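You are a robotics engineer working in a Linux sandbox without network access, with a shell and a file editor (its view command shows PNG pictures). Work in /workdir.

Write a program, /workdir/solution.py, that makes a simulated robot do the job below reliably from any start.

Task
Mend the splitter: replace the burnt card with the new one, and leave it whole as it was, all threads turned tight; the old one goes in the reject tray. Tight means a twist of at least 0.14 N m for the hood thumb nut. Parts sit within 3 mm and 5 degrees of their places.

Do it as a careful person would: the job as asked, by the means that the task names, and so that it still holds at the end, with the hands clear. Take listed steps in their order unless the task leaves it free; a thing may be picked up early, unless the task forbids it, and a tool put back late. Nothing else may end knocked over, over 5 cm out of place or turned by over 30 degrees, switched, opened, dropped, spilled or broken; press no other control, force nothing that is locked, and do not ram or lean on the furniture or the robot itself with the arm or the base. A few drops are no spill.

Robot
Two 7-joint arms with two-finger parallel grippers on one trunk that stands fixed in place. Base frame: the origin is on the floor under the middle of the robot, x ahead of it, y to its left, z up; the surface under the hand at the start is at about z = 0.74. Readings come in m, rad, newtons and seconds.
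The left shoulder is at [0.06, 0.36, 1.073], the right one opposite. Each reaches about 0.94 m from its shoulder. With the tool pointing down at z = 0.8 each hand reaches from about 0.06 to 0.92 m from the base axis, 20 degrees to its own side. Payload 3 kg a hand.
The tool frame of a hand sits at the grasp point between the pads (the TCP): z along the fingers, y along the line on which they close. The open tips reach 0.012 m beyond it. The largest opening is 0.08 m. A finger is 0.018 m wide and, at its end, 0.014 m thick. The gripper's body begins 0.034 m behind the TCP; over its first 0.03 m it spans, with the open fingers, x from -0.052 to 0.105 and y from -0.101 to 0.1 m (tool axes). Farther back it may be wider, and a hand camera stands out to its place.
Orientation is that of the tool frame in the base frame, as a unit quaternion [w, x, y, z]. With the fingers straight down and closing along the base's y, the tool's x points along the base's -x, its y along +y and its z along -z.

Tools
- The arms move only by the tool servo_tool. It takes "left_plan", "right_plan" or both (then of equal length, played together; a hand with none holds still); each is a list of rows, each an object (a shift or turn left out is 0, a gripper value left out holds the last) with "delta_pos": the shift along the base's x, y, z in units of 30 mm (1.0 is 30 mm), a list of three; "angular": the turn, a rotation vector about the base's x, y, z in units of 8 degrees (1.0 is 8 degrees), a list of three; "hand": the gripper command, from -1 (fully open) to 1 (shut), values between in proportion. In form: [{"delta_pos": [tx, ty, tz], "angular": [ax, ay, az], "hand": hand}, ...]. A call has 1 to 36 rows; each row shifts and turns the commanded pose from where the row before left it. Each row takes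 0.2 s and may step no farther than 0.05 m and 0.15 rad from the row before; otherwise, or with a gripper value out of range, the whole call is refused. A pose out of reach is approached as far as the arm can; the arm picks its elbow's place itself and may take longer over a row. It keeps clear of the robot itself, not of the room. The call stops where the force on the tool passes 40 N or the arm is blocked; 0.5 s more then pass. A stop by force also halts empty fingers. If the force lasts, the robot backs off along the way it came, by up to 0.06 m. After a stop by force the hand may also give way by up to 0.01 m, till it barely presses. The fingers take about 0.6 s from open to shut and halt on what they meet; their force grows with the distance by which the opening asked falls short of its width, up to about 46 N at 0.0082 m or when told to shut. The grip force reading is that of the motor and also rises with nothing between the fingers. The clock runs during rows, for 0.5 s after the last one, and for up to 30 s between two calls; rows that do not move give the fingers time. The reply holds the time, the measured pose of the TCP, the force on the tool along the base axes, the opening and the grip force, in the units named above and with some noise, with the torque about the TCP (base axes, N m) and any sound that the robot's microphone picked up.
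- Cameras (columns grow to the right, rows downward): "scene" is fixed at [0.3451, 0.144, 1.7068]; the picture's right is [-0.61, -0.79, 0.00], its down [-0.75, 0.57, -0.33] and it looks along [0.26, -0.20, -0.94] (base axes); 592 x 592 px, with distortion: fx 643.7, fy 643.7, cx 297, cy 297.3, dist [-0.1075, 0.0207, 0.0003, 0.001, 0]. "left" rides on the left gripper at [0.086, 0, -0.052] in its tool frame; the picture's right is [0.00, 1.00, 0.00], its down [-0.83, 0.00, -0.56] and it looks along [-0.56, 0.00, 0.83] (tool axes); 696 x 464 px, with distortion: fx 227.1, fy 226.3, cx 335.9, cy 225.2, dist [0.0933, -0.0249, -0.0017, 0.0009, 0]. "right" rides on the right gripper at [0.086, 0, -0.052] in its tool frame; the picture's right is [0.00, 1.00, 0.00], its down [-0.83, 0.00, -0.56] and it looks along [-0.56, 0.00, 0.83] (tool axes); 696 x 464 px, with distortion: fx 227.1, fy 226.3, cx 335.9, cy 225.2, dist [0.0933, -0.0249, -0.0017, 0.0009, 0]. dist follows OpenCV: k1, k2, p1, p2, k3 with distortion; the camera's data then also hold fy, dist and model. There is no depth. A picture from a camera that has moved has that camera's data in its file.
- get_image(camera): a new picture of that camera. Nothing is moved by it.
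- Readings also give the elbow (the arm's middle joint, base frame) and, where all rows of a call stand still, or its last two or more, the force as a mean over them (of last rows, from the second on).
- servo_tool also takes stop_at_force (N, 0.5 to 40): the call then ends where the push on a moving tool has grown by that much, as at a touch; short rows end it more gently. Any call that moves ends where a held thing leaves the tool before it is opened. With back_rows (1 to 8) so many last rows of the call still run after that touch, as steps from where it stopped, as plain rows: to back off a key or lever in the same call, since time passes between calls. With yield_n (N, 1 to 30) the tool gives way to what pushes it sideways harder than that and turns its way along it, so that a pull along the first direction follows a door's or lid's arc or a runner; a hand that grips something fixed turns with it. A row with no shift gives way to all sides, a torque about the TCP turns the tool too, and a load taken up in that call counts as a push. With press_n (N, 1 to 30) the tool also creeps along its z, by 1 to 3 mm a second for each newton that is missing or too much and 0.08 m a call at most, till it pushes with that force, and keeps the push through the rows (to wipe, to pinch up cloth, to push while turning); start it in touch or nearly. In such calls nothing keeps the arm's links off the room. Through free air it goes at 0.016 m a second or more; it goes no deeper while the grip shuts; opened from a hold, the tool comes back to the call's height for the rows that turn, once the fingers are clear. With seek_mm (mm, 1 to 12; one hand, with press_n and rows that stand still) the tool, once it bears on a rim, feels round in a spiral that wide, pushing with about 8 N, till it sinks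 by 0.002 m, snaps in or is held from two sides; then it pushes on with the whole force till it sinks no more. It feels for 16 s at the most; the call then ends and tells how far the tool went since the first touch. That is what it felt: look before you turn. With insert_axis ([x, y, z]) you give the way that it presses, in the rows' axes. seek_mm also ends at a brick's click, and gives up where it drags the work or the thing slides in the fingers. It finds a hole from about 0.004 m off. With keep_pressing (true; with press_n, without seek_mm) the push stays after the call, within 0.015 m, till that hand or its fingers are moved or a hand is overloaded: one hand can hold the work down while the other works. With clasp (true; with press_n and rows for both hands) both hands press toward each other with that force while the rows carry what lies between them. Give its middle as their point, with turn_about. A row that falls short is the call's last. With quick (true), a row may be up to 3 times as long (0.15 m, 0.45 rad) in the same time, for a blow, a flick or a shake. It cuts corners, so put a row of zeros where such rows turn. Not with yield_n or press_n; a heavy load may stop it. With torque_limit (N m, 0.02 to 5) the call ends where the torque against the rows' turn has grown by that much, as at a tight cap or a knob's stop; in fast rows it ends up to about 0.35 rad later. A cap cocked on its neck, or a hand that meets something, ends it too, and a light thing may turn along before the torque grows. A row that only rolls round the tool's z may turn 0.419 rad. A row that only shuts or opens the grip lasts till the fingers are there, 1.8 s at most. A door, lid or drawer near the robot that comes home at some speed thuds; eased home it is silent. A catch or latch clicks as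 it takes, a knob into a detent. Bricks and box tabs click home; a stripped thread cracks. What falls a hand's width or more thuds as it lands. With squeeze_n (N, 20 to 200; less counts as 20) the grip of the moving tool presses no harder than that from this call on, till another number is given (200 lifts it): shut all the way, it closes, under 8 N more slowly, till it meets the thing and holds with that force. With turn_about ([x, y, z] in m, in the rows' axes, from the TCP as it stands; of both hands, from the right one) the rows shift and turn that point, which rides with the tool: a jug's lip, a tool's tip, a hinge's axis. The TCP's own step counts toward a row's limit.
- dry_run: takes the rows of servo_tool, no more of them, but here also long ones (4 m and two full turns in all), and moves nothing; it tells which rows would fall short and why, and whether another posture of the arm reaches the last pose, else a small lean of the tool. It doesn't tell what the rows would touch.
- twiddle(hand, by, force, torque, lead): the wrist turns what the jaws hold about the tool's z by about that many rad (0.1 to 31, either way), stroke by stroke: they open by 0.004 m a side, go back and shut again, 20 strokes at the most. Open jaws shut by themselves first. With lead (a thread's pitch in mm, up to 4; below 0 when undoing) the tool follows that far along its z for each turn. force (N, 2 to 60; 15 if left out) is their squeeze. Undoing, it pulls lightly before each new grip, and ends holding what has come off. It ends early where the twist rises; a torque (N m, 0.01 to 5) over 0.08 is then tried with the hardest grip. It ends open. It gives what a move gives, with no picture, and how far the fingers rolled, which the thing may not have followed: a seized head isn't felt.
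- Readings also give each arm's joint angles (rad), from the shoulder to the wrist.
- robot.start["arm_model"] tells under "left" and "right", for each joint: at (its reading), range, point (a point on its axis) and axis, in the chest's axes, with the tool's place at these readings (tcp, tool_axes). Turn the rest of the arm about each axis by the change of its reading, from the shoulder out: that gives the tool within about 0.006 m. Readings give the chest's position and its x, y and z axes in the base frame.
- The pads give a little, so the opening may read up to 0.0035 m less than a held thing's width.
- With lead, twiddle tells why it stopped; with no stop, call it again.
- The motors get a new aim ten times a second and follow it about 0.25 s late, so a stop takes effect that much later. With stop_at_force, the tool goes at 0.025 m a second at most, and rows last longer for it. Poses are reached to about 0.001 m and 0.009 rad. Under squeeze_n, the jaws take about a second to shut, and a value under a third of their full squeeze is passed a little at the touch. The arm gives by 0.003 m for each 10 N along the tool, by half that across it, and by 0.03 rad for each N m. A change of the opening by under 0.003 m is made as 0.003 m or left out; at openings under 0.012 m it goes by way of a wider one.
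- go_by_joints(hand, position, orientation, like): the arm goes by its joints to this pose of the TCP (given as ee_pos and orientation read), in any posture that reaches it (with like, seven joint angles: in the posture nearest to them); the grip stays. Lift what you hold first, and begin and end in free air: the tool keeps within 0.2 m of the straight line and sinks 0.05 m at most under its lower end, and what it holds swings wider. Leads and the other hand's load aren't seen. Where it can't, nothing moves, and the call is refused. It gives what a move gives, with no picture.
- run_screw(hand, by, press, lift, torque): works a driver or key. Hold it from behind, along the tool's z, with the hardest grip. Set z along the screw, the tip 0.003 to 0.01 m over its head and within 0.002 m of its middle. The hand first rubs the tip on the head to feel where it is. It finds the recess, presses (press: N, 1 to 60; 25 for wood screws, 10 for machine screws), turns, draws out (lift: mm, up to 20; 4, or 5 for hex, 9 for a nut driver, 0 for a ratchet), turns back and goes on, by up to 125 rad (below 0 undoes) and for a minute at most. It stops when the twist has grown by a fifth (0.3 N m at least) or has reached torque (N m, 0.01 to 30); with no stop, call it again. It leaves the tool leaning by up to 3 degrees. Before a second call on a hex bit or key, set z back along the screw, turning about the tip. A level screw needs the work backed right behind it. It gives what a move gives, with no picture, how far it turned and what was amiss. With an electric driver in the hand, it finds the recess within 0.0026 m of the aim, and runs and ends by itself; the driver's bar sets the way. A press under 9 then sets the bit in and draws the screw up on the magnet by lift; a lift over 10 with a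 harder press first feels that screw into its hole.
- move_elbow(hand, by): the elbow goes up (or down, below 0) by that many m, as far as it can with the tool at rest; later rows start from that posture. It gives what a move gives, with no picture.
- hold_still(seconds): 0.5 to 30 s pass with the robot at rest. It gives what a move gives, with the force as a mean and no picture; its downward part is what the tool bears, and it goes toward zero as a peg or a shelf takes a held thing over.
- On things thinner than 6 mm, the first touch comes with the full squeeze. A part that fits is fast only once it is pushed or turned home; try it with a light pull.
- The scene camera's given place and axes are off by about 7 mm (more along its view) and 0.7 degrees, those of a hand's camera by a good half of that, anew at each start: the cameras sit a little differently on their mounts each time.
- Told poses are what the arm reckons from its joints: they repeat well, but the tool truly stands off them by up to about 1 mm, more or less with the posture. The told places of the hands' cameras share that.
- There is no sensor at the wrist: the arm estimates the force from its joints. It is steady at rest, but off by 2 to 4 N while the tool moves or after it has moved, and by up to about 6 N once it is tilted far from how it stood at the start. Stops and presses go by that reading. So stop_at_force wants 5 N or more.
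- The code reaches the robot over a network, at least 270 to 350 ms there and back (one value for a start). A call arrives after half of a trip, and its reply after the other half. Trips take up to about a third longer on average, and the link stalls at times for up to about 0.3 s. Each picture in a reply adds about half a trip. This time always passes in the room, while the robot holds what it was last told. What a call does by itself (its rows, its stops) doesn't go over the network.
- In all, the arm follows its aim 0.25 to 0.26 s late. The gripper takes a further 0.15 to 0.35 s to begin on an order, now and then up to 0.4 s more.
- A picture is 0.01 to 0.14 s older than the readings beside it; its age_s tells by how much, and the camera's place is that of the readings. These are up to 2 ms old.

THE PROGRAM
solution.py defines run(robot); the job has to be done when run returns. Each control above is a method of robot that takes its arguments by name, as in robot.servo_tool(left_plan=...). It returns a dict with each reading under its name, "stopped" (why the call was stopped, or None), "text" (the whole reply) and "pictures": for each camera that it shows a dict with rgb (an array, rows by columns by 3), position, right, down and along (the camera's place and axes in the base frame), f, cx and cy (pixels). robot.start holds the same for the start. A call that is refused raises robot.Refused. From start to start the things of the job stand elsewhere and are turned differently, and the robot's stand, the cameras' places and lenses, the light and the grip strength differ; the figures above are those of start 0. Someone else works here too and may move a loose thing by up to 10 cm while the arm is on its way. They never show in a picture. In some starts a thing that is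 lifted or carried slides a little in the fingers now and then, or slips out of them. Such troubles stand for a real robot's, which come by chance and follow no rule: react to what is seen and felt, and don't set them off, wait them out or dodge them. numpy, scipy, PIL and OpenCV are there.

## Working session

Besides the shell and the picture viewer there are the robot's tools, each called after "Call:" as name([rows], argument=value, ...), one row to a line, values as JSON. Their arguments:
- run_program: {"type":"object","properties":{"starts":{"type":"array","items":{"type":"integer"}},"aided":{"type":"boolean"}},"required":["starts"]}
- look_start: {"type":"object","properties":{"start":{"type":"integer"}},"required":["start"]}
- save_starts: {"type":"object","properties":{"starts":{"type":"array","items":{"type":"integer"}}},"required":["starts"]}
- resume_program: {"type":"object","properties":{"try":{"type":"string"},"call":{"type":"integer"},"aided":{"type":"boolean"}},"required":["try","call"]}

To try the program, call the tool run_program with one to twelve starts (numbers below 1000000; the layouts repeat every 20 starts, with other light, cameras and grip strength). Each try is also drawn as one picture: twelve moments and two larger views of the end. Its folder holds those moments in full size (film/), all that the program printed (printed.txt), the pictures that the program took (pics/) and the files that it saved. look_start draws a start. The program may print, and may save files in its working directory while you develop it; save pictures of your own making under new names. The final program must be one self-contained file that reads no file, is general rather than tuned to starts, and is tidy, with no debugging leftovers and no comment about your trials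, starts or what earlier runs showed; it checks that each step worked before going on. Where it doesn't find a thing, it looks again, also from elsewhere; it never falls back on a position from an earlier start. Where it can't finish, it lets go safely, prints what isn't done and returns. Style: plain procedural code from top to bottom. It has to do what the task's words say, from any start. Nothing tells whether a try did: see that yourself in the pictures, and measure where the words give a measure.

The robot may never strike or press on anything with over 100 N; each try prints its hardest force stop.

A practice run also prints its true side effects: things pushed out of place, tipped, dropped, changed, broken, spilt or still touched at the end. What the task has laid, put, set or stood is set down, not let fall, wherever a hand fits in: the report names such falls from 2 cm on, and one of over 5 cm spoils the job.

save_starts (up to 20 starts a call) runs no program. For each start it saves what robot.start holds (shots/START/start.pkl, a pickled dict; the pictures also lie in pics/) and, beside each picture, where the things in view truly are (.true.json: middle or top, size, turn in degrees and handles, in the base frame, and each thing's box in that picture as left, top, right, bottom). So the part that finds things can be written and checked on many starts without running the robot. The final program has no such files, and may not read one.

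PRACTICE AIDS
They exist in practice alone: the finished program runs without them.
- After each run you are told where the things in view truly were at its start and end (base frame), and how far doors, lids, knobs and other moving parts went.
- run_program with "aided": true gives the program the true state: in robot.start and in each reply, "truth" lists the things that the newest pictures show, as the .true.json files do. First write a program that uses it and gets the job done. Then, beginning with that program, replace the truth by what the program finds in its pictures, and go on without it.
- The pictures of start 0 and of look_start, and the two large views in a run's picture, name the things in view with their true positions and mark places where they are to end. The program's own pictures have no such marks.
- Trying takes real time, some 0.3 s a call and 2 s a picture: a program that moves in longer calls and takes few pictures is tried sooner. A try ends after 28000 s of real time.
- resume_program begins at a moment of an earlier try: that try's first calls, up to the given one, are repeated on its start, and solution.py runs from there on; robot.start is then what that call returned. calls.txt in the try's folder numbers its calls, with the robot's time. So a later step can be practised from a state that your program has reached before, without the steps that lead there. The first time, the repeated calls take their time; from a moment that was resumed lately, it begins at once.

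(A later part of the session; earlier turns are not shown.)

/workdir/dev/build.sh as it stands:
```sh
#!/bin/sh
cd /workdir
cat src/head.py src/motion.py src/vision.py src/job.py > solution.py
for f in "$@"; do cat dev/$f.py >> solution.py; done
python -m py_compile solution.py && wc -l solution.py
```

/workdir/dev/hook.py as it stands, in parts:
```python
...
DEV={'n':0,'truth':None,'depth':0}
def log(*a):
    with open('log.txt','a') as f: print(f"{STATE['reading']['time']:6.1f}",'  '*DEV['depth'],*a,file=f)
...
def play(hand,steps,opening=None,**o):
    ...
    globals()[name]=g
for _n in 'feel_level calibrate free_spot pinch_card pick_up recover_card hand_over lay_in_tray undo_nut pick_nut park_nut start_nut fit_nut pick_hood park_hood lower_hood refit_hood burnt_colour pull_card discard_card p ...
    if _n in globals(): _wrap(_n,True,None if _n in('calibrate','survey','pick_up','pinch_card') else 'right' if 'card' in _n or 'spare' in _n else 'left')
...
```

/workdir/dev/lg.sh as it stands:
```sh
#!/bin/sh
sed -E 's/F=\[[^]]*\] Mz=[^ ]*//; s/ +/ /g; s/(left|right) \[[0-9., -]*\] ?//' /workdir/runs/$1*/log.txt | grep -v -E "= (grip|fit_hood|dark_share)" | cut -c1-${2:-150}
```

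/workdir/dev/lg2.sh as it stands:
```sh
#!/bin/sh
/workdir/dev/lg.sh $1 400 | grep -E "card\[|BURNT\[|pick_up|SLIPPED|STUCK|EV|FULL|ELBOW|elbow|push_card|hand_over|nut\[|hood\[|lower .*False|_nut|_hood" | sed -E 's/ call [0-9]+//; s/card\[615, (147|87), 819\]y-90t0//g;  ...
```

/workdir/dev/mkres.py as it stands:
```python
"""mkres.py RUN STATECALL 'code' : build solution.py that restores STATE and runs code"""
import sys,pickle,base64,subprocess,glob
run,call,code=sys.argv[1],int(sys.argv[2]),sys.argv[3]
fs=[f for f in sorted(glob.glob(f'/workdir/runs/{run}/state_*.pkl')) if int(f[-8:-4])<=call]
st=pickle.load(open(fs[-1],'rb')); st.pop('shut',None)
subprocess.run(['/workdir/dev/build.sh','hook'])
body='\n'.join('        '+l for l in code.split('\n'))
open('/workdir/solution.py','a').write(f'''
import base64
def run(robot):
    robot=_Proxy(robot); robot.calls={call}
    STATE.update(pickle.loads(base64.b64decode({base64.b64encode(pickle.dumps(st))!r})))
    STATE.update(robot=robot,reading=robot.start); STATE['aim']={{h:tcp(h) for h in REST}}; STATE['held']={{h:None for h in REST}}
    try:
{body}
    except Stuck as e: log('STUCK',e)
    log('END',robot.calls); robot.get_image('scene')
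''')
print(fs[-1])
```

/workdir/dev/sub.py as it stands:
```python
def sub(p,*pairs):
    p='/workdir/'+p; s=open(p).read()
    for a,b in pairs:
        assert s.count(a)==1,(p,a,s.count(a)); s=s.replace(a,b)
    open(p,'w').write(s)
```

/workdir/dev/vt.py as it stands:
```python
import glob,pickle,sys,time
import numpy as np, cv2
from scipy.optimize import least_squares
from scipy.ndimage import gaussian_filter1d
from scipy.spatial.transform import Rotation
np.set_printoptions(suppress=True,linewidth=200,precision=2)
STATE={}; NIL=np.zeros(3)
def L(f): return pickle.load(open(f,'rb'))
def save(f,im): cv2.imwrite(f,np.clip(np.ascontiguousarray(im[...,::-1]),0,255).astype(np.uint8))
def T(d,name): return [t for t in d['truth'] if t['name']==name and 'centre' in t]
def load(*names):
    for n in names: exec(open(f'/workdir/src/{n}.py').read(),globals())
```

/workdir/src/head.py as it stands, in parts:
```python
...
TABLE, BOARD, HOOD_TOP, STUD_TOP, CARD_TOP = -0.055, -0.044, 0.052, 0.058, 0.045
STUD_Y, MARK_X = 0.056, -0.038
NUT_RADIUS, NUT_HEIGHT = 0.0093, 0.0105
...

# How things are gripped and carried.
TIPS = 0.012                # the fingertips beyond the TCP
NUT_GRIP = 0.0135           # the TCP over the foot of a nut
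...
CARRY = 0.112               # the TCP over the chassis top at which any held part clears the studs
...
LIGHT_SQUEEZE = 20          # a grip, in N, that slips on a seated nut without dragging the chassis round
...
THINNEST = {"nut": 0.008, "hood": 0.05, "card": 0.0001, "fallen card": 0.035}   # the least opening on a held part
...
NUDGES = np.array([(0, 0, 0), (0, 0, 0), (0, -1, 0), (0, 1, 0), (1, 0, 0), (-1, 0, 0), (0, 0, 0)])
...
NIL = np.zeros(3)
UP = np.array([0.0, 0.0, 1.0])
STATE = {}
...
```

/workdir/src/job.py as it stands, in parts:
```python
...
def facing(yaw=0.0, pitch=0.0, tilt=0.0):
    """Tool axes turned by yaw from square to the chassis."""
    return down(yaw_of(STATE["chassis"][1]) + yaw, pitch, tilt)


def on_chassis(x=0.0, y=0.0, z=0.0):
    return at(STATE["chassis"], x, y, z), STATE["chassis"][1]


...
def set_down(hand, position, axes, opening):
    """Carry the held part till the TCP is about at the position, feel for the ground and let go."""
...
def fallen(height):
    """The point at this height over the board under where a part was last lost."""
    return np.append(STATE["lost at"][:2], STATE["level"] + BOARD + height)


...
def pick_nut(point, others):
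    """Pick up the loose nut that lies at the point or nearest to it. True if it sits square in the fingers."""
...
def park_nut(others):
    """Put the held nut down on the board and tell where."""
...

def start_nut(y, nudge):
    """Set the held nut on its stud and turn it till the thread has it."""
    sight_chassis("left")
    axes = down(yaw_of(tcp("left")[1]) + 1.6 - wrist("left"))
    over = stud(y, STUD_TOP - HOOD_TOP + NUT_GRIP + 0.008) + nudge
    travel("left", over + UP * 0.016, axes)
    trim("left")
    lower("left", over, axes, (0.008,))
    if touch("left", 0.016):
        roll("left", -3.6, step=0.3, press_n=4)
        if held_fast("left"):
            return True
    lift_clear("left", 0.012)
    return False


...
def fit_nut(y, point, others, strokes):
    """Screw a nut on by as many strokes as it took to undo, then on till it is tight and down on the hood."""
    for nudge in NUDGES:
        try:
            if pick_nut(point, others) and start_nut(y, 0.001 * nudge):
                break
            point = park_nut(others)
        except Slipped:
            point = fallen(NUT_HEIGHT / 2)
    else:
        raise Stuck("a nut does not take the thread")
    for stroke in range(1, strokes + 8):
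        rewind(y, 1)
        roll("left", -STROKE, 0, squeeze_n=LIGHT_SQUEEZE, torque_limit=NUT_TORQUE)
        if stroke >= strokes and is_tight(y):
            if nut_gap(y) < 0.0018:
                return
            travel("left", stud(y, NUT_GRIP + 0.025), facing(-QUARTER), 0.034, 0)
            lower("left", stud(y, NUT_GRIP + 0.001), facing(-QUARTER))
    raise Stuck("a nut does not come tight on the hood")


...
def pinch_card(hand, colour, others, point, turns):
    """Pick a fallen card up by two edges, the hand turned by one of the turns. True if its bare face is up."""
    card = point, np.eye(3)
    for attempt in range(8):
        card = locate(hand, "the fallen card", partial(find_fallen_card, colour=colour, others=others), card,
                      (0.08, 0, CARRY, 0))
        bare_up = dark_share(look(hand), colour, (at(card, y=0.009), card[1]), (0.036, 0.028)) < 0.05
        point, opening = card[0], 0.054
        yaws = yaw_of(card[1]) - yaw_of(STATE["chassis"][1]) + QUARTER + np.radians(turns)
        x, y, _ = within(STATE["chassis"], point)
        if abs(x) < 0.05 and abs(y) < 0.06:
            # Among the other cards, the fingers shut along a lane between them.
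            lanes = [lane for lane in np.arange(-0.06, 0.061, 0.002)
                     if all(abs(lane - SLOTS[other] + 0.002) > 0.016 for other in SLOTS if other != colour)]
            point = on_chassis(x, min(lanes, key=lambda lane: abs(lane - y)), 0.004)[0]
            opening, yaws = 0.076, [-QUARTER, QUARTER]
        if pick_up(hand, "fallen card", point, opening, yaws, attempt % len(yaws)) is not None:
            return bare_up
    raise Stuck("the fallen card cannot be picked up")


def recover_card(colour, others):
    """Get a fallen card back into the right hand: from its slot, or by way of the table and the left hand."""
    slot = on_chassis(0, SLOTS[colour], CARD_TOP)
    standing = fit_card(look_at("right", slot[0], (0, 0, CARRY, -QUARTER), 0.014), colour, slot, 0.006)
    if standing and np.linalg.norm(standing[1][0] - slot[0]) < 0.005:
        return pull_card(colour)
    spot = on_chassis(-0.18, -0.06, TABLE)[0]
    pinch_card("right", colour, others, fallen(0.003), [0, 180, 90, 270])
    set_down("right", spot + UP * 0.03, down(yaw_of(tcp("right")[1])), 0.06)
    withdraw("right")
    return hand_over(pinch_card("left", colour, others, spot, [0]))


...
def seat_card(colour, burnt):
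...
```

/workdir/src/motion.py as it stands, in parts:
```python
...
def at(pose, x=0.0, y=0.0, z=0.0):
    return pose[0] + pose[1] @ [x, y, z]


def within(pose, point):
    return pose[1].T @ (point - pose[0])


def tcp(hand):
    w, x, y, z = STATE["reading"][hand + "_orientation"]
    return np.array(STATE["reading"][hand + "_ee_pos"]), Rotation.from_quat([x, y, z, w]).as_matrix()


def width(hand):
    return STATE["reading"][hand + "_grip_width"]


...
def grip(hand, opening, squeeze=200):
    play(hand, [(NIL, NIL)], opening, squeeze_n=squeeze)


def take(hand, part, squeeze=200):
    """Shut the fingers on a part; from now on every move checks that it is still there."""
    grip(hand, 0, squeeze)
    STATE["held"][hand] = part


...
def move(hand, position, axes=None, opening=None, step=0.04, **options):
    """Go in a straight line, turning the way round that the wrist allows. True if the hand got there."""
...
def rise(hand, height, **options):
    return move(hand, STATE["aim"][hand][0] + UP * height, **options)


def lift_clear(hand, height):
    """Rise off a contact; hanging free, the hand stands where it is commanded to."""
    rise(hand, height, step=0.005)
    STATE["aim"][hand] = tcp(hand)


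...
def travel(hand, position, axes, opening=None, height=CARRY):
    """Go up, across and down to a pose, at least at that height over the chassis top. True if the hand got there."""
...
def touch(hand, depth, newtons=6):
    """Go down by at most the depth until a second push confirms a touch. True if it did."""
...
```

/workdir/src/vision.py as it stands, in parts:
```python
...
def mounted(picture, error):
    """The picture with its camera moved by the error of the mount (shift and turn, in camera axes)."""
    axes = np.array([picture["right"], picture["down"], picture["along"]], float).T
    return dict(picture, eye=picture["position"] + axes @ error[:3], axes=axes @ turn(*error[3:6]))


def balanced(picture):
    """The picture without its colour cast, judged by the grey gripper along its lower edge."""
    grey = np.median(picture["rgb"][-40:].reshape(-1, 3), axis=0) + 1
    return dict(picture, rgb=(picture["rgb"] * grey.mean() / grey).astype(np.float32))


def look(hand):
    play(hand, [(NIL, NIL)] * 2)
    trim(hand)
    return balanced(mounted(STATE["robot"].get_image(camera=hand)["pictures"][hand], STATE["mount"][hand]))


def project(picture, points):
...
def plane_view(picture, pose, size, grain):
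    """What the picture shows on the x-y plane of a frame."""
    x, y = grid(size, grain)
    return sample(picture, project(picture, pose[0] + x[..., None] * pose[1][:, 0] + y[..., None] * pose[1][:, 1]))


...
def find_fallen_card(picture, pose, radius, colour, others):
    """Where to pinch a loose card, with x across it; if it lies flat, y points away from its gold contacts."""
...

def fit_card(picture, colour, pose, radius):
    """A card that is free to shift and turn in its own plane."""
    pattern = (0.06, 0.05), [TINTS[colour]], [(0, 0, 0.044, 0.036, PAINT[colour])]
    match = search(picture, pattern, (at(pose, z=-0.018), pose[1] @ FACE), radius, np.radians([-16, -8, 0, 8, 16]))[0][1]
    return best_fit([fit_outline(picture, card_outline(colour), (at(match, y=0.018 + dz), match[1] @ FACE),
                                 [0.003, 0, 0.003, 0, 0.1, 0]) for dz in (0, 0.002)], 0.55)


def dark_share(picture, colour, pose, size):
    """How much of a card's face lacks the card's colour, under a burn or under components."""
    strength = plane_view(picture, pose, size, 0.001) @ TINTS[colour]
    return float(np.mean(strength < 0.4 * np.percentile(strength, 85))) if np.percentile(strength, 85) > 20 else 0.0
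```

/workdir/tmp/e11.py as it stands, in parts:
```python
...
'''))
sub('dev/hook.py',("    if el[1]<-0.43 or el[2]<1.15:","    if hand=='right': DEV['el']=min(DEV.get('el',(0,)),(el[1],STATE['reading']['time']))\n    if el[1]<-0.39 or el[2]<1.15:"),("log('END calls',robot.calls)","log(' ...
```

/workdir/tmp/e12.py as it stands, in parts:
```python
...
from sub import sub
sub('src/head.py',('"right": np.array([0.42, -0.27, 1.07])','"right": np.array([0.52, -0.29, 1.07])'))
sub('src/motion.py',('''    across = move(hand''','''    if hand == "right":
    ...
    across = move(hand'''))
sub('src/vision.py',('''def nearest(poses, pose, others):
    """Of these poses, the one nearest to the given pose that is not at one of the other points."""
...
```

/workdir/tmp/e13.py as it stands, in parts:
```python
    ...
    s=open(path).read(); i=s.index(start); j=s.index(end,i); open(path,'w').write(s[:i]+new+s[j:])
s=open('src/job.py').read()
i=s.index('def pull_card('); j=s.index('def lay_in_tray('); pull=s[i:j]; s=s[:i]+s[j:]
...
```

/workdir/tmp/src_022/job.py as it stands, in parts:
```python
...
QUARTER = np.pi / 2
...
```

Call:
resume_program(try="022_start102", call=234, aided=true)

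```text
start 102: the program crashed; ended at 483 s after 22 calls; force stops 0; side effects: none; picture: runs/030_start102/film.png
truly, at the start (base frame, m): card hood middle [0.615, 0.12, 0.821], turned -90.0 degrees; card middle [0.58, -0.043, 0.777], turned -90.0 degrees; hood thumb nut middle [0.615, 0.176, 0.852], turned -90.0 degrees; hood thumb nut middle [0.615, 0.064, 0.852], turned -90.0 degrees; reject tray top [0.655, -0.135, 0.755], turned -90.0 degrees; splitter chassis middle [0.613, 0.12, 0.802], turned -90.0 degrees; reject tray middle [0.655, -0.135, 0.762], turned -90.0 degrees; repair board middle [0.625, 0.12, 0.751], turned -90.0 degrees; splitter leaflet middle [0.861, 0.069, 0.873], turned -93.0 degrees
truly, at the end (base frame, m): card hood middle [0.636, 0.361, 0.777], turned -90.0 degrees; card middle [0.615, 0.147, 0.819], turned -90.0 degrees; card middle [0.615, 0.117, 0.82], turned -90.0 degrees; card middle [0.615, 0.087, 0.819], turned -90.0 degrees; hood thumb nut middle [0.557, 0.289, 0.756], turned 81.0 degrees; hood thumb nut middle [0.556, 0.359, 0.756], turned 88.0 degrees; burnt card middle [0.659, -0.136, 0.759], turned -179.0 degrees; reject tray top [0.655, -0.135, 0.755], turned -90.0 degrees; splitter chassis middle [0.613, 0.12, 0.802], turned -90.0 degrees; repair board middle [0.625, 0.12, 0.751], turned -90.0 degrees; splitter leaflet middle [0.861, 0.069, 0.873], turned -93.0 degrees; reject tray middle [0.655, -0.135, 0.762], turned -90.0 degrees
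Traceback (most recent call last):
  File "solution.py", line 1231, in run
    push_card('green',NIL); log('elbow',DEV.get('el'))
    ~~~~~~~~~^^^^^^^^^^^^^
  File "solution.py", line 1197, in g
    try: r=f(*a,**k)
           ~^^^^^^^^
  File "solution.py", line 1040, in push_card
    sight_chassis("right", (0, SLOTS[colour], CARRY, 0.35))
    ~~~~~~~~~~~~~^^^^^^^^^^^^^^^^^^^^^^^^^^^^^^^^^^^^^^^^^^
  File "solution.py", line 607, in sight_chassis
    STATE["chassis"] = locate(hand, "the chassis", find_chassis, STATE["chassis"], view)
                       ~~~~~~^^^^^^^^^^^^^^^^^^^^^^^^^^^^^^^^^^^^^^^^^^^^^^^^^^^^^^^^^^^
  File "solution.py", line 600, in locate
    found = seek(hand, find, pose, view, opening)
  File "solution.py", line 1197, in g
    try: r=f(*a,**k)
           ~^^^^^^^^
  File "solution.py", line 589, in seek
    picture = look_at(hand, pose[0], view, opening)
  File "solution.py", line 573, in look_at
    travel(hand, position, facing(yaw), opening)
    ~~~~~~^^^^^^^^^^^^^^^^^^^^^^^^^^^^^^^^^^^^^^
  File "solution.py", line 199, in travel
    rise(hand, level - STATE["aim"][hand][0][2], step=0.025)
    ~~~~^^^^^^^^^^^^^^^^^^^^^^^^^^^^^^^^^^^^^^^^^^^^^^^^^^^^
  File "solution.py", line 179, in rise
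    return move(hand, STATE["aim"][hand][0] + UP * height, **options)
  File "solution.py", line 175, in move
    return all(play(hand, steps[i:i + 36], opening, **options) for i in range(0, count, 36))
  File "solution.py", line 175, in <genexpr>
    return all(play(hand, steps[i:i + 36], opening, **options) for i in range(0, count, 36))
               ~~~~^^^^^^^^^^^^^^^^^^^^^^^^^^^^^^^^^^^^^^^^^^^
  File "solution.py", line 1181, in play
    try: ok=_play(hand,steps,opening,**o)
            ~~~~~^^^^^^^^^^^^^^^^^^^^^^^^
  File "solution.py", line 130, in play
    raise Slipped
<run_path>.Slipped
```

```bash
cd /workdir && sed -i 's/ or el\[2\]<1.15//' dev/hook.py; dev/lg2.sh 030 | grep -v ELBOW | head -50; grep -h "out of reach" runs/029_start102/log.txt | head -1 | cut -c100-400;  grep ELBOW runs/029_start102/log.txt | head -2
```

```text
 459.5 pic 1 hood[636, 361, 777]y-90t0 card[615, 117, 820]y-90t0 nut[557, 289, 756]y81t0 nut[556, 359, 756]y88t0 BURNT[659, -136, 759]y-179t90 
 481.3 > push_card green [0. 0. 0.]
 483.0 SLIPPED r p=[613.7 120. 907.2]r[ 0.1 0. -0.1] w=0.0 g=37.7 ['stopped in row 3 (right hand): the held thing left the tool; the commanded pose is
 ['right hand out of reach, approached as far as the arm can: row 1 (row 1: the arm is stretched; short by 0.014 m and 0.0 rad)']
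 456.2      ELBOW right [0.3169, -0.1601, 1.0899] [694.3 138.7 907.2]r[ 0.2 -0.1  0.2]
 457.4      ELBOW right [0.317, -0.1601, 1.091] [694.3 138.5 907.3]r[ 0.2 -0.1  0.1]
```

```bash
cd /workdir && sed -E 's/ +/ /g' runs/030_start102/log.txt | cut -c1-260 | tail -22; grep -A8 "> pull_card" runs/023_start122/log.txt | sed -E 's/ +/ /g' | cut -c1-200
```

```text
 447.5 = grip right 0.0300 -> None r p=[613.8 120.2 906.5]r[0.2 0. 0.1] F=[-1.7, 1.9, -1.2] Mz=0.11 w=0.0296 g=0.2
 449.4 > recover_card green [[ 654.5 -134.7 750.9]] call 239
 459.5 pic 1 call 243 right [0.3511, -0.272, 1.193] hood[636, 361, 777]y-90t0 card[615, 147, 819]y-90t0 card[615, 117, 820]y-90t0 card[615, 87, 819]y-90t0 nut[557, 289, 756]y81t0 nut[556, 359, 756]y88t0 BURNT[659, -136, 759]y-179t90 chassis[613, 120, 802]y-90t
 459.5 = fit_card green 0.0060 -> 0.86:[613.9 120.2 842.1]r[ 0. -0.1 0.1] 
 459.5 > pull_card green call 243
 469.7 pic 2 call 247 right [0.2829, -0.196, 1.2459]
 469.7 = seek right -> [614.3 119.9 794.9]r[0. 0. 0.1] 
 478.2 = lower right -> True r p=[614.3 119.9 837.9]r[ 0.1 0. -0.1] F=[-1.6, 0.6, 1.4] Mz=0.06 w=0.0138 g=0.0
 479.4 = grip right -> None r p=[614.3 120. 837.9]r[ 0.1 0. -0.1] F=[-1.5, 0.6, 1.3] Mz=0.07 w=0.0008 g=49.3
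 481.3 < pull_card -> None r p=[614. 119.9 850. ]r[ 0.1 0. -0.1] F=[-1.5, 1.4, -1.4] Mz=-0.11 w=0.0008 g=48.5
 481.3 < recover_card -> None r p=[614. 119.9 850. ]r[ 0.1 0. -0.1] F=[-1.5, 1.4, -1.4] Mz=-0.11 w=0.0008 g=48.5
 481.3 > push_card green [0. 0. 0.] call 255
 483.0 SLIPPED r p=[613.7 120. 907.2]r[ 0.1 0. -0.1] F=[-0.5, 1.0, -1.6] Mz=-0.08 w=0.0 g=37.7 ['stopped in row 3 (right hand): the held thing left the tool; the commanded pose is now the measured one'] call 256
 387.3 > pull_card green call 197
 391.7 pic 23 call 200 right [0.3259, -0.2442, 1.2229]
 391.7 = seek right -> [614.9 119.7 794.9]r[0. 0. 0.2] 
 399.7 = lower right -> True r p=[615.3 119.5 837.7]r[ 0. -0.1 -0.1] F=[-0.3, -0.6, 0.0] Mz=0.2 w=0.014 g=0.1
 400.9 EV r p=[615.2 119.6 838.8]r[ 0.1 0.2 -0.1] F=[0.0, 0.2, 2.5] Mz=0.2 w=0.0007 g=42.7 {'squeeze_n': 200} ['heard: pop']
 400.9 = grip right -> None r p=[615.2 119.6 838.8]r[ 0.1 0.2 -0.1] F=[0.0, 0.2, 2.5] Mz=0.2 w=0.0007 g=42.7
 402.7 < pull_card -> None r p=[615.6 119.1 849.5]r[ 0. 0.2 -0.1] F=[-1.7, 0.7, 0.9] Mz=0.09 w=0.0007 g=43.1
 402.7 > discard_card green call 207
 407.4 pic 24 call 211 right [0.2952, -0.355, 1.2992] BURNT[646, -103, 888]y-90t0(in r [-0.1 -2.8 19. ]) notebook[950, -370, 746]y-98t0
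```

```bash
cd /workdir && cat > dev/drop.sh <<'E'
#!/bin/sh
# drop.sh x y yaw : drop the new card from there
python dev/mkres.py 022_start102 234 "_ps=pick_spare
def fake(colour,burnt):
    globals()['pick_spare']=_ps
    STATE['held']['right']='card'
    travel('right', on_chassis($1,$2,${4:-CARRY})[0], facing($3))
    grip('right',0.03); STATE['lost at']=tcp('right')[0]; play('right',[(NIL,NIL)]*3); raise Slipped
globals()['pick_spare']=fake
seat_card('green', on_chassis(0.04,-0.255,BOARD)[0]); log('elbow',DEV.get('el'))"
E
dev/drop.sh 0.004 0.003 0.0
```

```text
1215 solution.py
/workdir/runs/022_start102/state_0227.pkl
```

Call:
resume_program(try="022_start102", call=234, aided=true)

```text
start 102: the program ran to its end; ended at 692 s after 150 calls; force stops 0; side effects: none; picture: runs/031_start102/film.png
truly, at the start (base frame, m): card hood middle [0.615, 0.12, 0.821], turned -90.0 degrees; card middle [0.58, -0.043, 0.777], turned -90.0 degrees; hood thumb nut middle [0.615, 0.176, 0.852], turned -90.0 degrees; hood thumb nut middle [0.615, 0.064, 0.852], turned -90.0 degrees; reject tray top [0.655, -0.135, 0.755], turned -90.0 degrees; splitter chassis middle [0.613, 0.12, 0.802], turned -90.0 degrees; reject tray middle [0.655, -0.135, 0.762], turned -90.0 degrees; repair board middle [0.625, 0.12, 0.751], turned -90.0 degrees; splitter leaflet middle [0.861, 0.069, 0.873], turned -93.0 degrees
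truly, at the end (base frame, m): card hood middle [0.636, 0.361, 0.777], turned -90.0 degrees; card middle [0.615, 0.147, 0.819], turned -90.0 degrees; card middle [0.615, 0.117, 0.819], turned -90.0 degrees; card middle [0.615, 0.087, 0.819], turned -90.0 degrees; hood thumb nut middle [0.558, 0.289, 0.756], turned 81.0 degrees; hood thumb nut middle [0.556, 0.359, 0.756], turned 88.0 degrees; burnt card middle [0.659, -0.136, 0.759], turned -179.0 degrees; reject tray top [0.655, -0.135, 0.755], turned -90.0 degrees; splitter chassis middle [0.614, 0.12, 0.802], turned -90.0 degrees; repair board middle [0.625, 0.12, 0.751], turned -90.0 degrees; splitter leaflet middle [0.861, 0.069, 0.873], turned -93.0 degrees; reject tray middle [0.655, -0.135, 0.762], turned -90.0 degrees
```

```bash
cd /workdir && dev/lg2.sh 031 | head -50
```

```text
 452.9 pic 1 hood[636, 361, 777]y-90t0 card[613, 121, 804]y90t111 nut[557, 289, 756]y81t0 nut[556, 359, 756]y88t0 BURNT[659, -136, 759]y-179t90 
 502.2 > pick_up right fallen card [611.8 124.2 798.9] 0.0760 [-1.5708, 1.5708] 0
 526.9 < pick_up -> None r p=[612. 123.5 809.2]r[ 0.3 0.1 -89.8] w=0.0754 g=0.1
 534.2 pic 11 hood[635, 361, 777]y-90t0 card[614, 121, 804]y90t111
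 535.9 > pick_up right fallen card [612.4 124.2 798.9] 0.0760 [-1.5708, 1.5708] 1
 540.5 EV r p=[641.9 126. 906.9]r[-18. 9.4 56. ] w=0.0754 g=0.1 {} ['right hand out of reach, approached as far as the arm can: row 11 (row 11: the ar
 540.5 < pick_up -> None r p=[641.9 126. 906.9]r[-18. 9.4 56. ] w=0.0754 g=0.1
 544.7 EV r p=[653. 123.5 906. ]r[-15. 6.3 41.4] w=0.0754 g=0.0 {} ['right hand out of reach, approached as far as the arm can: row 3 (row 3: the arm 
 547.7 > pick_up right fallen card [610.2 122.2 798.9] 0.0760 [-1.5708, 1.5708] 0
 550.5 EV r p=[651. 123.2 905.8]r[-15.1 6.3 38.1] w=0.0754 g=0.0 {} ['right hand out of reach, approached as far as the arm can: row 1 (row 1: the arm
 550.5 < pick_up -> None r p=[651. 123.2 905.8]r[-15.1 6.3 38.1] w=0.0754 g=0.0
 557.1 > pick_up right fallen card [612.5 128.2 798.9] 0.0760 [-1.5708, 1.5708] 1
 578.9 < pick_up -> 0.3000 r p=[612.6 130.4 844.4]r[-13.4 13.3 89.8] w=0.0434 g=18.6
 612.6 pic 17 card[434, 51, 742]y14t92
 614.4 > pick_up left fallen card [433.7 56. 755.6] 0.0540 . 0
 636.0 < pick_up -> 0 l p=[433.4 56.6 777.8]r[ 0.1 0.1 -90. ] w=0.0429 g=16.9
 636.0 > hand_over True
 663.7 < hand_over -> None l p=[ 420.3 340.5 1070.7]r[-0.1 0.1 0.3] w=0.0801 g=0.1
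 663.7 > push_card green [0. 0. 0.]
 667.7 pic 19 card[615, 117, 887]y-70t2(in r [ 0.1 -3. 19.3])
 674.3 pic 20 card[614, 117, 888]y-90t2(in r [ 0.2 -2.9 19.3])
 687.0 EV r p=[615.3 120.7 837.9]r[-0.1 -1.6 0.1] w=0.0008 g=48.9 {'press_n': 30} ['heard: snap']
 691.1 < push_card -> True r p=[615.8 120.2 847. ]r[-0.2 -1.6 0.1] w=0.0138 g=0.0
 691.1 elbow (-0.384, 608.8)
 691.1 pic 21 scene card[615, 117, 819]y-90t0(in r [ 1.6 -3.1 28. ]) nut[558, 289, 756]y81t0 
```

```bash
cd /workdir && awk '$1>502 && $1<541' runs/031_start102/log.txt | sed -E 's/ +/ /g' | cut -c1-330 | grep -v " pic "
```

```text
 502.2 = dark_share green -> 0.0357 
 502.2 > pick_up right fallen card [611.8 124.2 798.9] 0.0760 [-1.5708, 1.5708] 0 call 277
 513.9 = lower right -> True r p=[612.3 124. 819.5]r[ 0.3 0. -89.8] F=[-0.6, 0.5, 1.9] Mz=0.09 w=0.0757 g=0.0
 518.2 = touch right 0.0350 -> True r p=[612.3 123.4 807.1]r[ 0. 0. -89.8] F=[-0.7, 1.2, 0.9] Mz=0.14 w=0.0757 g=0.0
 522.4 = grip right -> None r p=[614.1 124. 807.7]r[ 0.3 0.1 -89.7] F=[2.6, 2.1, 1.1] Mz=0.04 w=0.0437 g=17.3
 525.2 = held_fast right -> True r p=[613.8 122.9 809.7]r[ 0.3 0.1 -89.8] F=[2.7, -0.2, -0.5] Mz=0.0 w=0.0434 g=17.3
 526.9 = grip right 0.0760 -> None r p=[612. 123.5 809.2]r[ 0.3 0.1 -89.8] F=[-0.9, 1.1, -0.2] Mz=0.05 w=0.0754 g=0.1
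 526.9 < pick_up -> None r p=[612. 123.5 809.2]r[ 0.3 0.1 -89.8] F=[-0.9, 1.1, -0.2] Mz=0.05 w=0.0754 g=0.1
 534.2 = seek right -> [612.4 124.2 818.4]r[ -0. -0. -173.] 
 535.9 = dark_share green -> 0.0506 
 535.9 > pick_up right fallen card [612.4 124.2 798.9] 0.0760 [-1.5708, 1.5708] 1 call 297
 540.5 EV r p=[641.9 126. 906.9]r[-18. 9.4 56. ] F=[0.4, 2.7, 0.5] Mz=0.01 w=0.0754 g=0.1 {} ['right hand out of reach, approached as far as the arm can: row 11 (row 11: the arm is stretched; short by 0.004 m and 0.105 rad)']
 540.5 < pick_up -> None r p=[641.9 126. 906.9]r[-18. 9.4 56. ] F=[0.4, 2.7, 0.5] Mz=0.01 w=0.0754 g=0.1
```

```bash
cd /workdir && python dev/mkres.py 022_start102 200 "STATE['held']['right']='card'
travel('right', on_chassis(0.02,-0.115,CARRY)[0], facing(0))
grip('right',0.03); STATE['lost at']=tcp('right')[0]; play('right',[(NIL,NIL)]*3)
discard_card('green'); log('elbow',DEV.get('el'))"
```

```text
1215 solution.py
/workdir/runs/022_start102/state_0192.pkl
```

Call:
resume_program(try="022_start102", call=200, aided=true)

```text
start 102: the program ran to its end; ended at 568 s after 100 calls; force stops 0; side effects: none; picture: runs/032_start102/film.png
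truly, at the start (base frame, m): card hood middle [0.615, 0.12, 0.821], turned -90.0 degrees; card middle [0.58, -0.043, 0.777], turned -90.0 degrees; hood thumb nut middle [0.615, 0.176, 0.852], turned -90.0 degrees; hood thumb nut middle [0.615, 0.064, 0.852], turned -90.0 degrees; reject tray top [0.655, -0.135, 0.755], turned -90.0 degrees; splitter chassis middle [0.613, 0.12, 0.802], turned -90.0 degrees; reject tray middle [0.655, -0.135, 0.762], turned -90.0 degrees; repair board middle [0.625, 0.12, 0.751], turned -90.0 degrees; splitter leaflet middle [0.861, 0.069, 0.873], turned -93.0 degrees
truly, at the end (base frame, m): card hood middle [0.636, 0.361, 0.777], turned -90.0 degrees; card middle [0.615, 0.147, 0.819], turned -90.0 degrees; card middle [0.58, -0.043, 0.777], turned -90.0 degrees; card middle [0.615, 0.087, 0.819], turned -90.0 degrees; hood thumb nut middle [0.557, 0.289, 0.756], turned 81.0 degrees; hood thumb nut middle [0.556, 0.359, 0.756], turned 88.0 degrees; burnt card middle [0.658, -0.134, 0.757], turned -82.0 degrees; reject tray top [0.655, -0.135, 0.755], turned -90.0 degrees; reject tray middle [0.655, -0.135, 0.762], turned -90.0 degrees; splitter leaflet middle [0.861, 0.069, 0.873], turned -93.0 degrees; splitter chassis middle [0.613, 0.12, 0.802], turned -90.0 degrees; repair board middle [0.625, 0.12, 0.751], turned -90.0 degrees; notebook middle [0.95, -0.37, 0.746], turned -98.0 degrees
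```

```bash
cd /workdir && dev/lg2.sh 032 | head -50
```

```text
 394.9 EV r p=[634.7 4.1 907.7]r[ 0.1 0. -0.2] w=0.0296 g=0.0 {'squeeze_n': 200} ['heard: thud']
 400.1 pic 1 hood[636, 361, 777]y-90t0 card[580, -43, 777]y-90t0 nut[557, 289, 756]y81t0 nut[556, 359, 756]y88t0 BURNT[635, -21, 753]y9t92 
 423.8 > pick_up right fallen card [633.6 -16.5 759.7] 0.0540 . 0
 446.4 < pick_up -> 0 r p=[634.2 -16.4 788.3]r[ 0.1 0. 88.4] w=0.0426 g=17.0
 477.5 pic 8 BURNT[436, 54, 742]y9t92
 479.2 > pick_up left fallen card [435.7 57.8 750.9] 0.0540 . 0
 500.6 < pick_up -> 0 l p=[435.5 57.7 777.5]r[ 0.3 -0.1 -90.2] w=0.0429 g=17.0
 500.6 > hand_over False
 529.8 < hand_over -> None l p=[ 418.5 340.1 1071.6]r[ 0.2 -0.2 0.1] w=0.0801 g=0.1
 538.2 pic 10 BURNT[685, -134, 882]y90t1(in r [-0.7 2.1 25.1])
 550.8 pic 11 BURNT[668, -136, 774]y-180t23(in r [ 0.1 2.4 25.5])
 564.8 pic 12 BURNT[658, -134, 757]y-82t92
 566.5 elbow (-0.3722, 473.7)
```

```bash
cd /workdir && cat > tmp/e14.py <<'E'
import sys,re; sys.path.insert(0,'dev')
from sub import sub
sub('src/vision.py',('def fit_card(','''def shows_chip(picture, card):
    """Whether a card that lies flat has its components up."""
    light = cv2.blur(plane_view(picture, (at(card, y=0.007), card[1]), (0.034, 0.028), 0.001).max(-1), (3, 3))
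    return light.min() < 0.55 * np.median(light)


def fit_card('''),('under a burn or under components."""','under a burn."""'))
sub('src/job.py',('bare_up = dark_share(look(hand), colour, (at(card, y=0.009), card[1]), (0.036, 0.028)) < 0.05','bare_up = not shows_chip(look(hand), card)'))
E
python tmp/e14.py; cat > tmp/v9.py <<'E'
exec(open('dev/vt.py').read()); load('head','motion','vision')
def t(run,n,pt):
    d=L(f'runs/{run}_start102/snap_{n:03d}.pkl'); p=balanced(mounted(d,d['mount'])); STATE.update(level=d['level'],chassis=d['chassis'])
    card=find_fallen_card(p,(np.array([*pt,0.754]),np.eye(3)),0.05,'green',[])
    light = cv2.blur(plane_view(p, (at(card, y=0.007), card[1]), (0.034, 0.028), 0.001).max(-1), (3, 3))
    print(run,n,round(light.min()/np.median(light),2),end='; ')
t('024',10,(.65,-.045));t('024',24,(.575,.4));t('026',11,(.425,-.05));t('031',17,(.434,.05));t('031',18,(.434,.05));print()
t('026',20,(.45,.036));t('026',22,(.425,-.024));t('026',24,(.425,-.024));t('026',25,(.425,-.024))
E
python tmp/v9.py
cat > dev/dropnut.sh <<'E'
#!/bin/sh
# dropnut.sh x y z pitch: drop the first nut from there on the way to its stud
python dev/mkres.py 022_start102 290 "STATE['held']['left']='nut'
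travel('left', on_chassis($1,$2,$3)[0], facing(-QUARTER,${4:-0}))
grip('left',0.04); STATE['lost at']=tcp('left')[0]; play('left',[(NIL,NIL)]*3)
others=[]; point=fallen(NUT_HEIGHT/2)
for nudge in NUDGES:
    try:
        if pick_nut(point, others) and start_nut(STUD_Y, 0.001 * nudge): break
        point = park_nut(others)
    except Slipped:
        point = fallen(NUT_HEIGHT / 2)
else: log('STUCK no thread')"
E
chmod +x dev/dropnut.sh; dev/dropnut.sh 0.0 0.083 CARRY
```

```text
024 10 0.89; 024 24 0.8; 026 11 0.86; 031 17 0.91; 031 18 0.92; 
026 20 0.25; 026 22 0.29; 026 24 0.2; 026 25 0.2; 1221 solution.py
/workdir/runs/022_start102/state_0281.pkl
```

Call:
resume_program(try="022_start102", call=290, aided=true)

```text
start 102: the program ran to its end; ended at 642 s after 61 calls; force stops 0; side effects: vs nut0 is still touched; picture: runs/033_start102/film.png
truly, at the start (base frame, m): card hood middle [0.615, 0.12, 0.821], turned -90.0 degrees; card middle [0.58, -0.043, 0.777], turned -90.0 degrees; hood thumb nut middle [0.615, 0.176, 0.852], turned -90.0 degrees; hood thumb nut middle [0.615, 0.064, 0.852], turned -90.0 degrees; reject tray top [0.655, -0.135, 0.755], turned -90.0 degrees; splitter chassis middle [0.613, 0.12, 0.802], turned -90.0 degrees; reject tray middle [0.655, -0.135, 0.762], turned -90.0 degrees; repair board middle [0.625, 0.12, 0.751], turned -90.0 degrees; splitter leaflet middle [0.861, 0.069, 0.873], turned -93.0 degrees
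truly, at the end (base frame, m): card hood middle [0.616, 0.12, 0.821], turned -90.0 degrees; hood thumb nut middle [0.616, 0.176, 0.857], turned 171.0 degrees; hood thumb nut middle [0.556, 0.359, 0.756], turned 88.0 degrees; burnt card middle [0.659, -0.136, 0.759], turned -179.0 degrees; reject tray top [0.655, -0.135, 0.755], turned -90.0 degrees; splitter chassis middle [0.614, 0.12, 0.802], turned -90.0 degrees; repair board middle [0.625, 0.12, 0.751], turned -90.0 degrees; splitter leaflet middle [0.861, 0.069, 0.873], turned -93.0 degrees; reject tray middle [0.655, -0.135, 0.762], turned -90.0 degrees
```

```bash
cd /workdir && dev/lg2.sh 033 | head -50
```

```text
 542.5 EV l p=[615.5 202.1 906.4]r[ -0. -0.1 -90.2] w=0.0398 g=0.0 {'squeeze_n': 200} ['heard: thud']
 544.0 > pick_nut [615.5 202.1 756.1] []
 546.5 pic 1 hood[616, 120, 821]y-90t0 card[615, 117, 819]y-90t0 nut[616, 204, 800]y80t0 nut[556, 359, 756]y88t0 BURNT[659, -136, 759]y-179t90 
 549.8 > pick_up left nut [616. 203.5 808.2] 0.0360 . 0
 573.1 < pick_up -> 0.3000 l p=[616.6 206. 835.4]r[-13.2 13.7 89.3] w=0.0195 g=46.8
 573.1 < pick_nut -> False l p=[616.6 206. 835.4]r[-13.2 13.7 89.3] w=0.0195 g=46.8
 573.1 > park_nut []
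 580.9 pic 3 nut[636, 349, 956]y-10t17(in l [-0.3 0.6 9.2])
 594.0 < park_nut -> [565.5 284.1 756.1] l p=[566. 284.4 787.3]r[ 0.1 0.1 -90.4] w=0.0338 g=0.0
 594.0 > pick_nut [565.5 284.1 756.1] []
 598.5 pic 4 nut[566, 282, 756]y-101t0
 598.5 > pick_up left nut [565.8 281.1 761.5] 0.0360 . 0
 619.1 < pick_up -> 0 l p=[565.8 281. 789.5]r[ -0. 0.1 -90.4] w=0.0187 g=49.2
 619.1 < pick_nut -> True l p=[565.8 281. 789.5]r[ -0. 0.1 -90.4] w=0.0187 g=49.2
 619.1 > start_nut 0.0560 [0. 0. 0.]
 626.0 pic 5 nut[614, 119, 899]y8t0(in l [0.7 0.5 7.9])
 639.9 EV l p=[616.1 175.9 865.7]r[ 0.2 0.2 -177.7] w=0.0187 g=49.2 {'press_n': 4} []
 641.5 < start_nut -> True l p=[616.1 175.9 865.7]r[ 0.2 -0. -177.7] w=0.0187 g=49.1
 641.5 pic 6 scene card[616, 147, 819]y-90t0 card[616, 117, 819]y-90t0 card[616, 87, 819]y-90t0 nut[616, 176, 857]y171t0(in l [-0.1 -0.1 8.7])
```

```bash
cd /workdir && dev/dropnut.sh -0.031 0.04 CARRY 0.0
```

```text
1221 solution.py
/workdir/runs/022_start102/state_0281.pkl
```

Call:
resume_program(try="022_start102", call=290, aided=true)

```text
start 102: the program ran to its end; ended at 1074 s after 313 calls; force stops 0; side effects: none; picture: runs/034_start102/film.png
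truly, at the start (base frame, m): card hood middle [0.615, 0.12, 0.821], turned -90.0 degrees; card middle [0.58, -0.043, 0.777], turned -90.0 degrees; hood thumb nut middle [0.615, 0.176, 0.852], turned -90.0 degrees; hood thumb nut middle [0.615, 0.064, 0.852], turned -90.0 degrees; reject tray top [0.655, -0.135, 0.755], turned -90.0 degrees; splitter chassis middle [0.613, 0.12, 0.802], turned -90.0 degrees; reject tray middle [0.655, -0.135, 0.762], turned -90.0 degrees; repair board middle [0.625, 0.12, 0.751], turned -90.0 degrees; splitter leaflet middle [0.861, 0.069, 0.873], turned -93.0 degrees
truly, at the end (base frame, m): card hood middle [0.615, 0.119, 0.821], turned -90.0 degrees; hood thumb nut middle [0.567, 0.285, 0.756], turned 112.0 degrees; hood thumb nut middle [0.556, 0.359, 0.756], turned 88.0 degrees; burnt card middle [0.659, -0.136, 0.759], turned -179.0 degrees; reject tray top [0.656, -0.135, 0.755], turned -90.0 degrees; splitter chassis middle [0.614, 0.12, 0.802], turned -90.0 degrees; repair board middle [0.625, 0.12, 0.751], turned -90.0 degrees; splitter leaflet middle [0.861, 0.069, 0.873], turned -93.0 degrees; reject tray middle [0.656, -0.135, 0.762], turned -90.0 degrees
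```

```bash
cd /workdir && dev/lg2.sh 034 | head -50
```

```text
 544.2 > pick_nut [584.2 158.8 756.1] []
 546.8 pic 1 hood[616, 120, 821]y-90t0 nut[510, 160, 750]y98t144 BURNT[659, -136, 759]y-179t90 
 552.1 pic 2 nut[556, 359, 756]y88t0
 557.3 > pick_up left nut [510.9 159.7 757.9] 0.0360 . 0
 579.2 < pick_up -> 0 l p=[510.9 159.5 778.7]r[0. 0. 0.2] w=0.019 g=49.1
 579.2 < pick_nut -> True l p=[510.9 159.5 778.7]r[0. 0. 0.2] w=0.019 g=49.1
 579.2 > start_nut 0.0560 [0. 0. 0.]
 583.9 pic 4 nut[614, 119, 904]y118t144(in l [1.3 0.3 2.4])
 597.2 EV l p=[616.2 174.8 862. ]r[ -0. -0. -179.9] w=0.0187 g=48.8 {'press_n': 4} []
 600.1 < start_nut -> False l p=[615.3 174.8 877.5]r[ -0.2 -0. -179.5] w=0.0187 g=49.2
 600.1 > park_nut []
 609.3 pic 5 nut[635, 349, 962]y99t144(in l [ 1.3 -0.2 2. ])
 622.9 < park_nut -> [565.4 284.1 756.1] l p=[565.3 284.9 783.5]r[ 0.1 -0.3 -89.9] w=0.0338 g=0.1
 622.9 > pick_nut [565.4 284.1 756.1] []
 627.3 pic 6 nut[565, 281, 756]y11t180
 627.3 > pick_up left nut [565.5 279.8 758.7] 0.0360 . 0
 646.0 < pick_up -> 0 l p=[566.4 279.9 789.9]r[ 0.1 -0.1 -90.1] w=0.0187 g=48.9
 646.0 < pick_nut -> True l p=[566.4 279.9 789.9]r[ 0.1 -0.1 -90.1] w=0.0187 g=48.9
 646.0 > start_nut 0.0560 [0. 0. 0.]
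 652.7 pic 7 nut[615, 118, 901]y121t180(in l [ 1.3 -0.3 6. ])
 665.5 EV l p=[614.4 175.6 859.2]r[ 0.2 0. 174.7] w=0.0187 g=49.3 {'press_n': 4} []
 668.3 < start_nut -> False l p=[615.4 175.9 875.1]r[ 0.2 0. 175.1] w=0.0187 g=48.5
 668.3 > park_nut []
 677.6 pic 8 hood[614, 119, 821]y-90t0 nut[633, 349, 957]y101t179(in l [1.4 0.1 6.6]) 
 691.2 < park_nut -> [565.2 284.1 756.1] l p=[564.9 283.5 782.7]r[ -0. 0.3 -90. ] w=0.0338 g=0.1
 691.2 > pick_nut [565.2 284.1 756.1] []
 696.0 pic 9 nut[565, 285, 756]y11t180
 696.0 > pick_up left nut [565.4 284.6 760. ] 0.0360 . 0
 714.9 < pick_up -> 0 l p=[565. 284.6 789.8]r[ 0. -0.3 -89.8] w=0.0187 g=49.0
 714.9 < pick_nut -> True l p=[565. 284.6 789.8]r[ 0. -0.3 -89.8] w=0.0187 g=49.0
 714.9 > start_nut 0.0560 [ 0. -1. 0.]
 721.5 pic 10 nut[615, 119, 899]y122t179(in l [ 0.2 -0.3 7.8])
 734.4 EV l p=[615.2 175.4 862. ]r[ -0.2 0.3 171.1] w=0.0187 g=49.1 {'press_n': 4} []
 737.3 < start_nut -> False l p=[615.9 173.8 879. ]r[ 0. 0.3 171.5] w=0.0187 g=48.6
 737.3 > park_nut []
 745.0 SLIPPED l p=[634. 339.7 961.4]r[ -0.3 0. -10.8] w=0.0 g=37.0 ['heard: thud', 'stopped in row 23 (left hand): the held thing left the tool; the 
 745.0 > pick_nut [634. 339.7 756.1] []
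 749.1 pic 11 nut[632, 329, 756]y81t180
 749.1 > pick_up left nut [632.1 328.7 759.2] 0.0360 . 0
 767.7 < pick_up -> 0 l p=[631.5 329. 790.4]r[ -0. -0.1 -90.3] w=0.0187 g=48.9
 767.7 < pick_nut -> True l p=[631.5 329. 790.4]r[ -0. -0.1 -90.3] w=0.0187 g=48.9
 775.3 pic 12 nut[635, 350, 958]y170t179(in l [0.5 0.5 7.5])
 788.7 < park_nut -> [566. 283.9 756.1] l p=[566. 284.6 784.4]r[ 0.1 -0.1 -90.2] w=0.0338 g=0.0
 788.7 > pick_nut [566. 283.9 756.1] []
 793.3 pic 13 nut[566, 285, 756]y80t180
 793.3 > pick_up left nut [566.5 284.3 759.9] 0.0360 . 0
 812.6 < pick_up -> 0 l p=[566.4 284.7 789.6]r[ -0.1 0.1 -90.2] w=0.0187 g=49.0
 812.6 < pick_nut -> True l p=[566.4 284.7 789.6]r[ -0.1 0.1 -90.2] w=0.0187 g=49.0
 812.6 > start_nut 0.0560 [0. 1. 0.]
 819.5 pic 14 nut[615, 119, 900]y-171t180(in l [ 0.5 -0.2 7. ])
```

```bash
cd /workdir && cat > tmp/v10.py <<'E'
exec(open('dev/vt.py').read()); load('head','motion','vision')
def crop(run,n,pt=None):
    d=L(f'runs/{run}_start102/snap_{n:03d}.pkl'); p=balanced(mounted(d,d['mount']))
    if pt is None: pt=at(d['tools']['left'],z=0.006)
    u,v=project(p,np.array(pt)).astype(int); c=p['rgb'][max(v-30,0):v+30,u-30:u+30]
    return cv2.resize(255*(c/255)**0.5,(240,240),interpolation=cv2.INTER_CUBIC)
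a=[crop('033',4,(.566,.282,.756)),crop('034',6,(.565,.281,.756)),crop('034',9,(.565,.285,.756)),crop('034',3,(.51,.16,.75)),crop('033',2,(.616,.204,.8))]
b=[crop('033',5),crop('034',7),crop('034',10),crop('034',4),crop('033',3)]
save('tmp/a.png',np.vstack([np.hstack(a),np.hstack(b)]))
E
python tmp/v10.py
```

```text
(no output)
```

View /workdir/tmp/a.png

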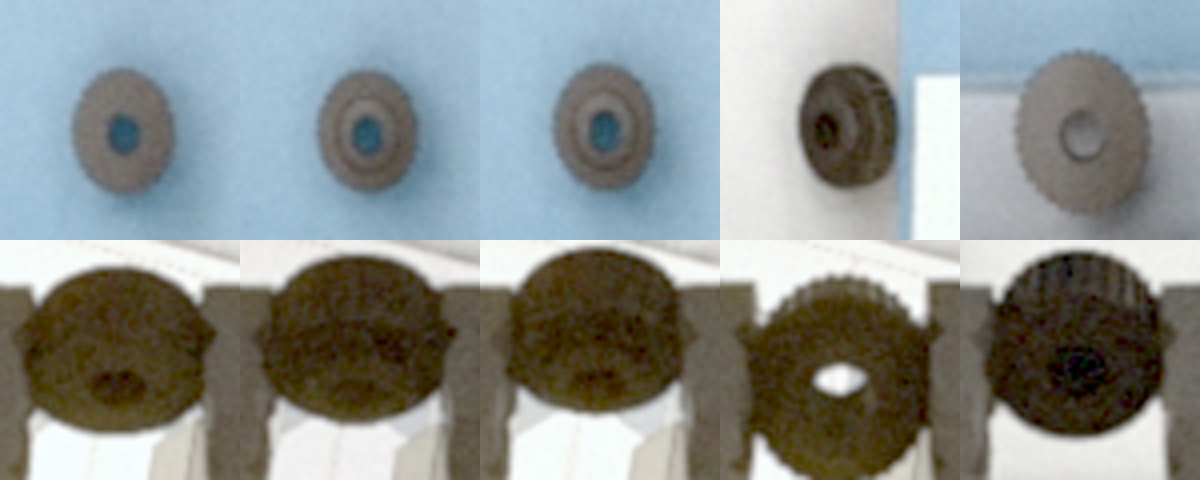

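```bash
cd /workdir && cat > tmp/e15.py <<'E'
import sys,re; sys.path.insert(0,'dev')
from sub import sub
sub('src/job.py',('def start_nut(','''def turn_nut_over():
    """Tip the held nut onto its other face, or off its rim, and tell where it lies.

    It goes by quarter turns, between fingers that keep it from rolling away.
    """
    nut = on_chassis(*ELBOW_ROOM)[0]
    set_down("left", nut + UP * NUT_GRIP, facing(QUARTER if width("left") > 0.014 else 0), 0.026)
    move("left", nut + UP * (TIPS + 0.023), facing(QUARTER))
    rise("left", -0.009)
    grip("left", 0, LIGHT_SQUEEZE)
    for height in [NUT_RADIUS] if width("left") > THINNEST["nut"] else [NUT_HEIGHT / 2, NUT_RADIUS]:
        grip("left", 0.026)
        move("left", nut + UP * 0.024, facing(QUARTER, 0.8))
        touch("left", 0.016)
        take("left", "nut")
        middle = within(tcp("left"), nut + UP * height)
        rise("left", 0.01)
        move("left", nut + UP * 0.024, facing(QUARTER, -0.45))
        touch("left", 0.016)
        nut[:2] = at(tcp("left"), *middle)[:2]
    grip("left", 0.034)
    lift_clear("left", 0.02)
    return nut + UP * NUT_HEIGHT / 2


def start_nut('''),('''            if pick_nut(point, others) and start_nut(y, 0.001 * nudge):
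                break
            point = park_nut(others)
''','''            if not pick_nut(point, others):
                point = park_nut(others)
            elif start_nut(y, 0.001 * nudge):
                break
            else:
                point = turn_nut_over()
'''),('on_chassis(-0.18, -0.06, TABLE)[0]','on_chassis(*ELBOW_ROOM)[0]'))
sub('src/head.py',('\n# How things are gripped','ELBOW_ROOM = -0.2, -0.03, TABLE     # a place in front of the board where a hand can turn and lean freely\n\n# How things are gripped'))
sub('dev/hook.py',("free_spot pinch_card","free_spot turn_nut_over pinch_card"))
E
python tmp/e15.py; grep -n "pic 6 " runs/034_start102/log.txt | cut -c1-60;  python dev/mkres.py 034_start102 340 "pick_nut(np.array([0.565,0.281,0.756]),[])
_g=grip
def g2(h,o,s=200):
    _g(h,o,s); robot.get_image('left')
globals()['grip']=g2
p=turn_nut_over()
globals()['grip']=_g
pick_nut(p,[]); start_nut(STUD_Y,NIL)"
```

```text
33: 627.3    pic 6 call 342 left [0.2, 0.337, 1.367] nut[565
1250 solution.py
/workdir/runs/034_start102/state_0332.pkl
```

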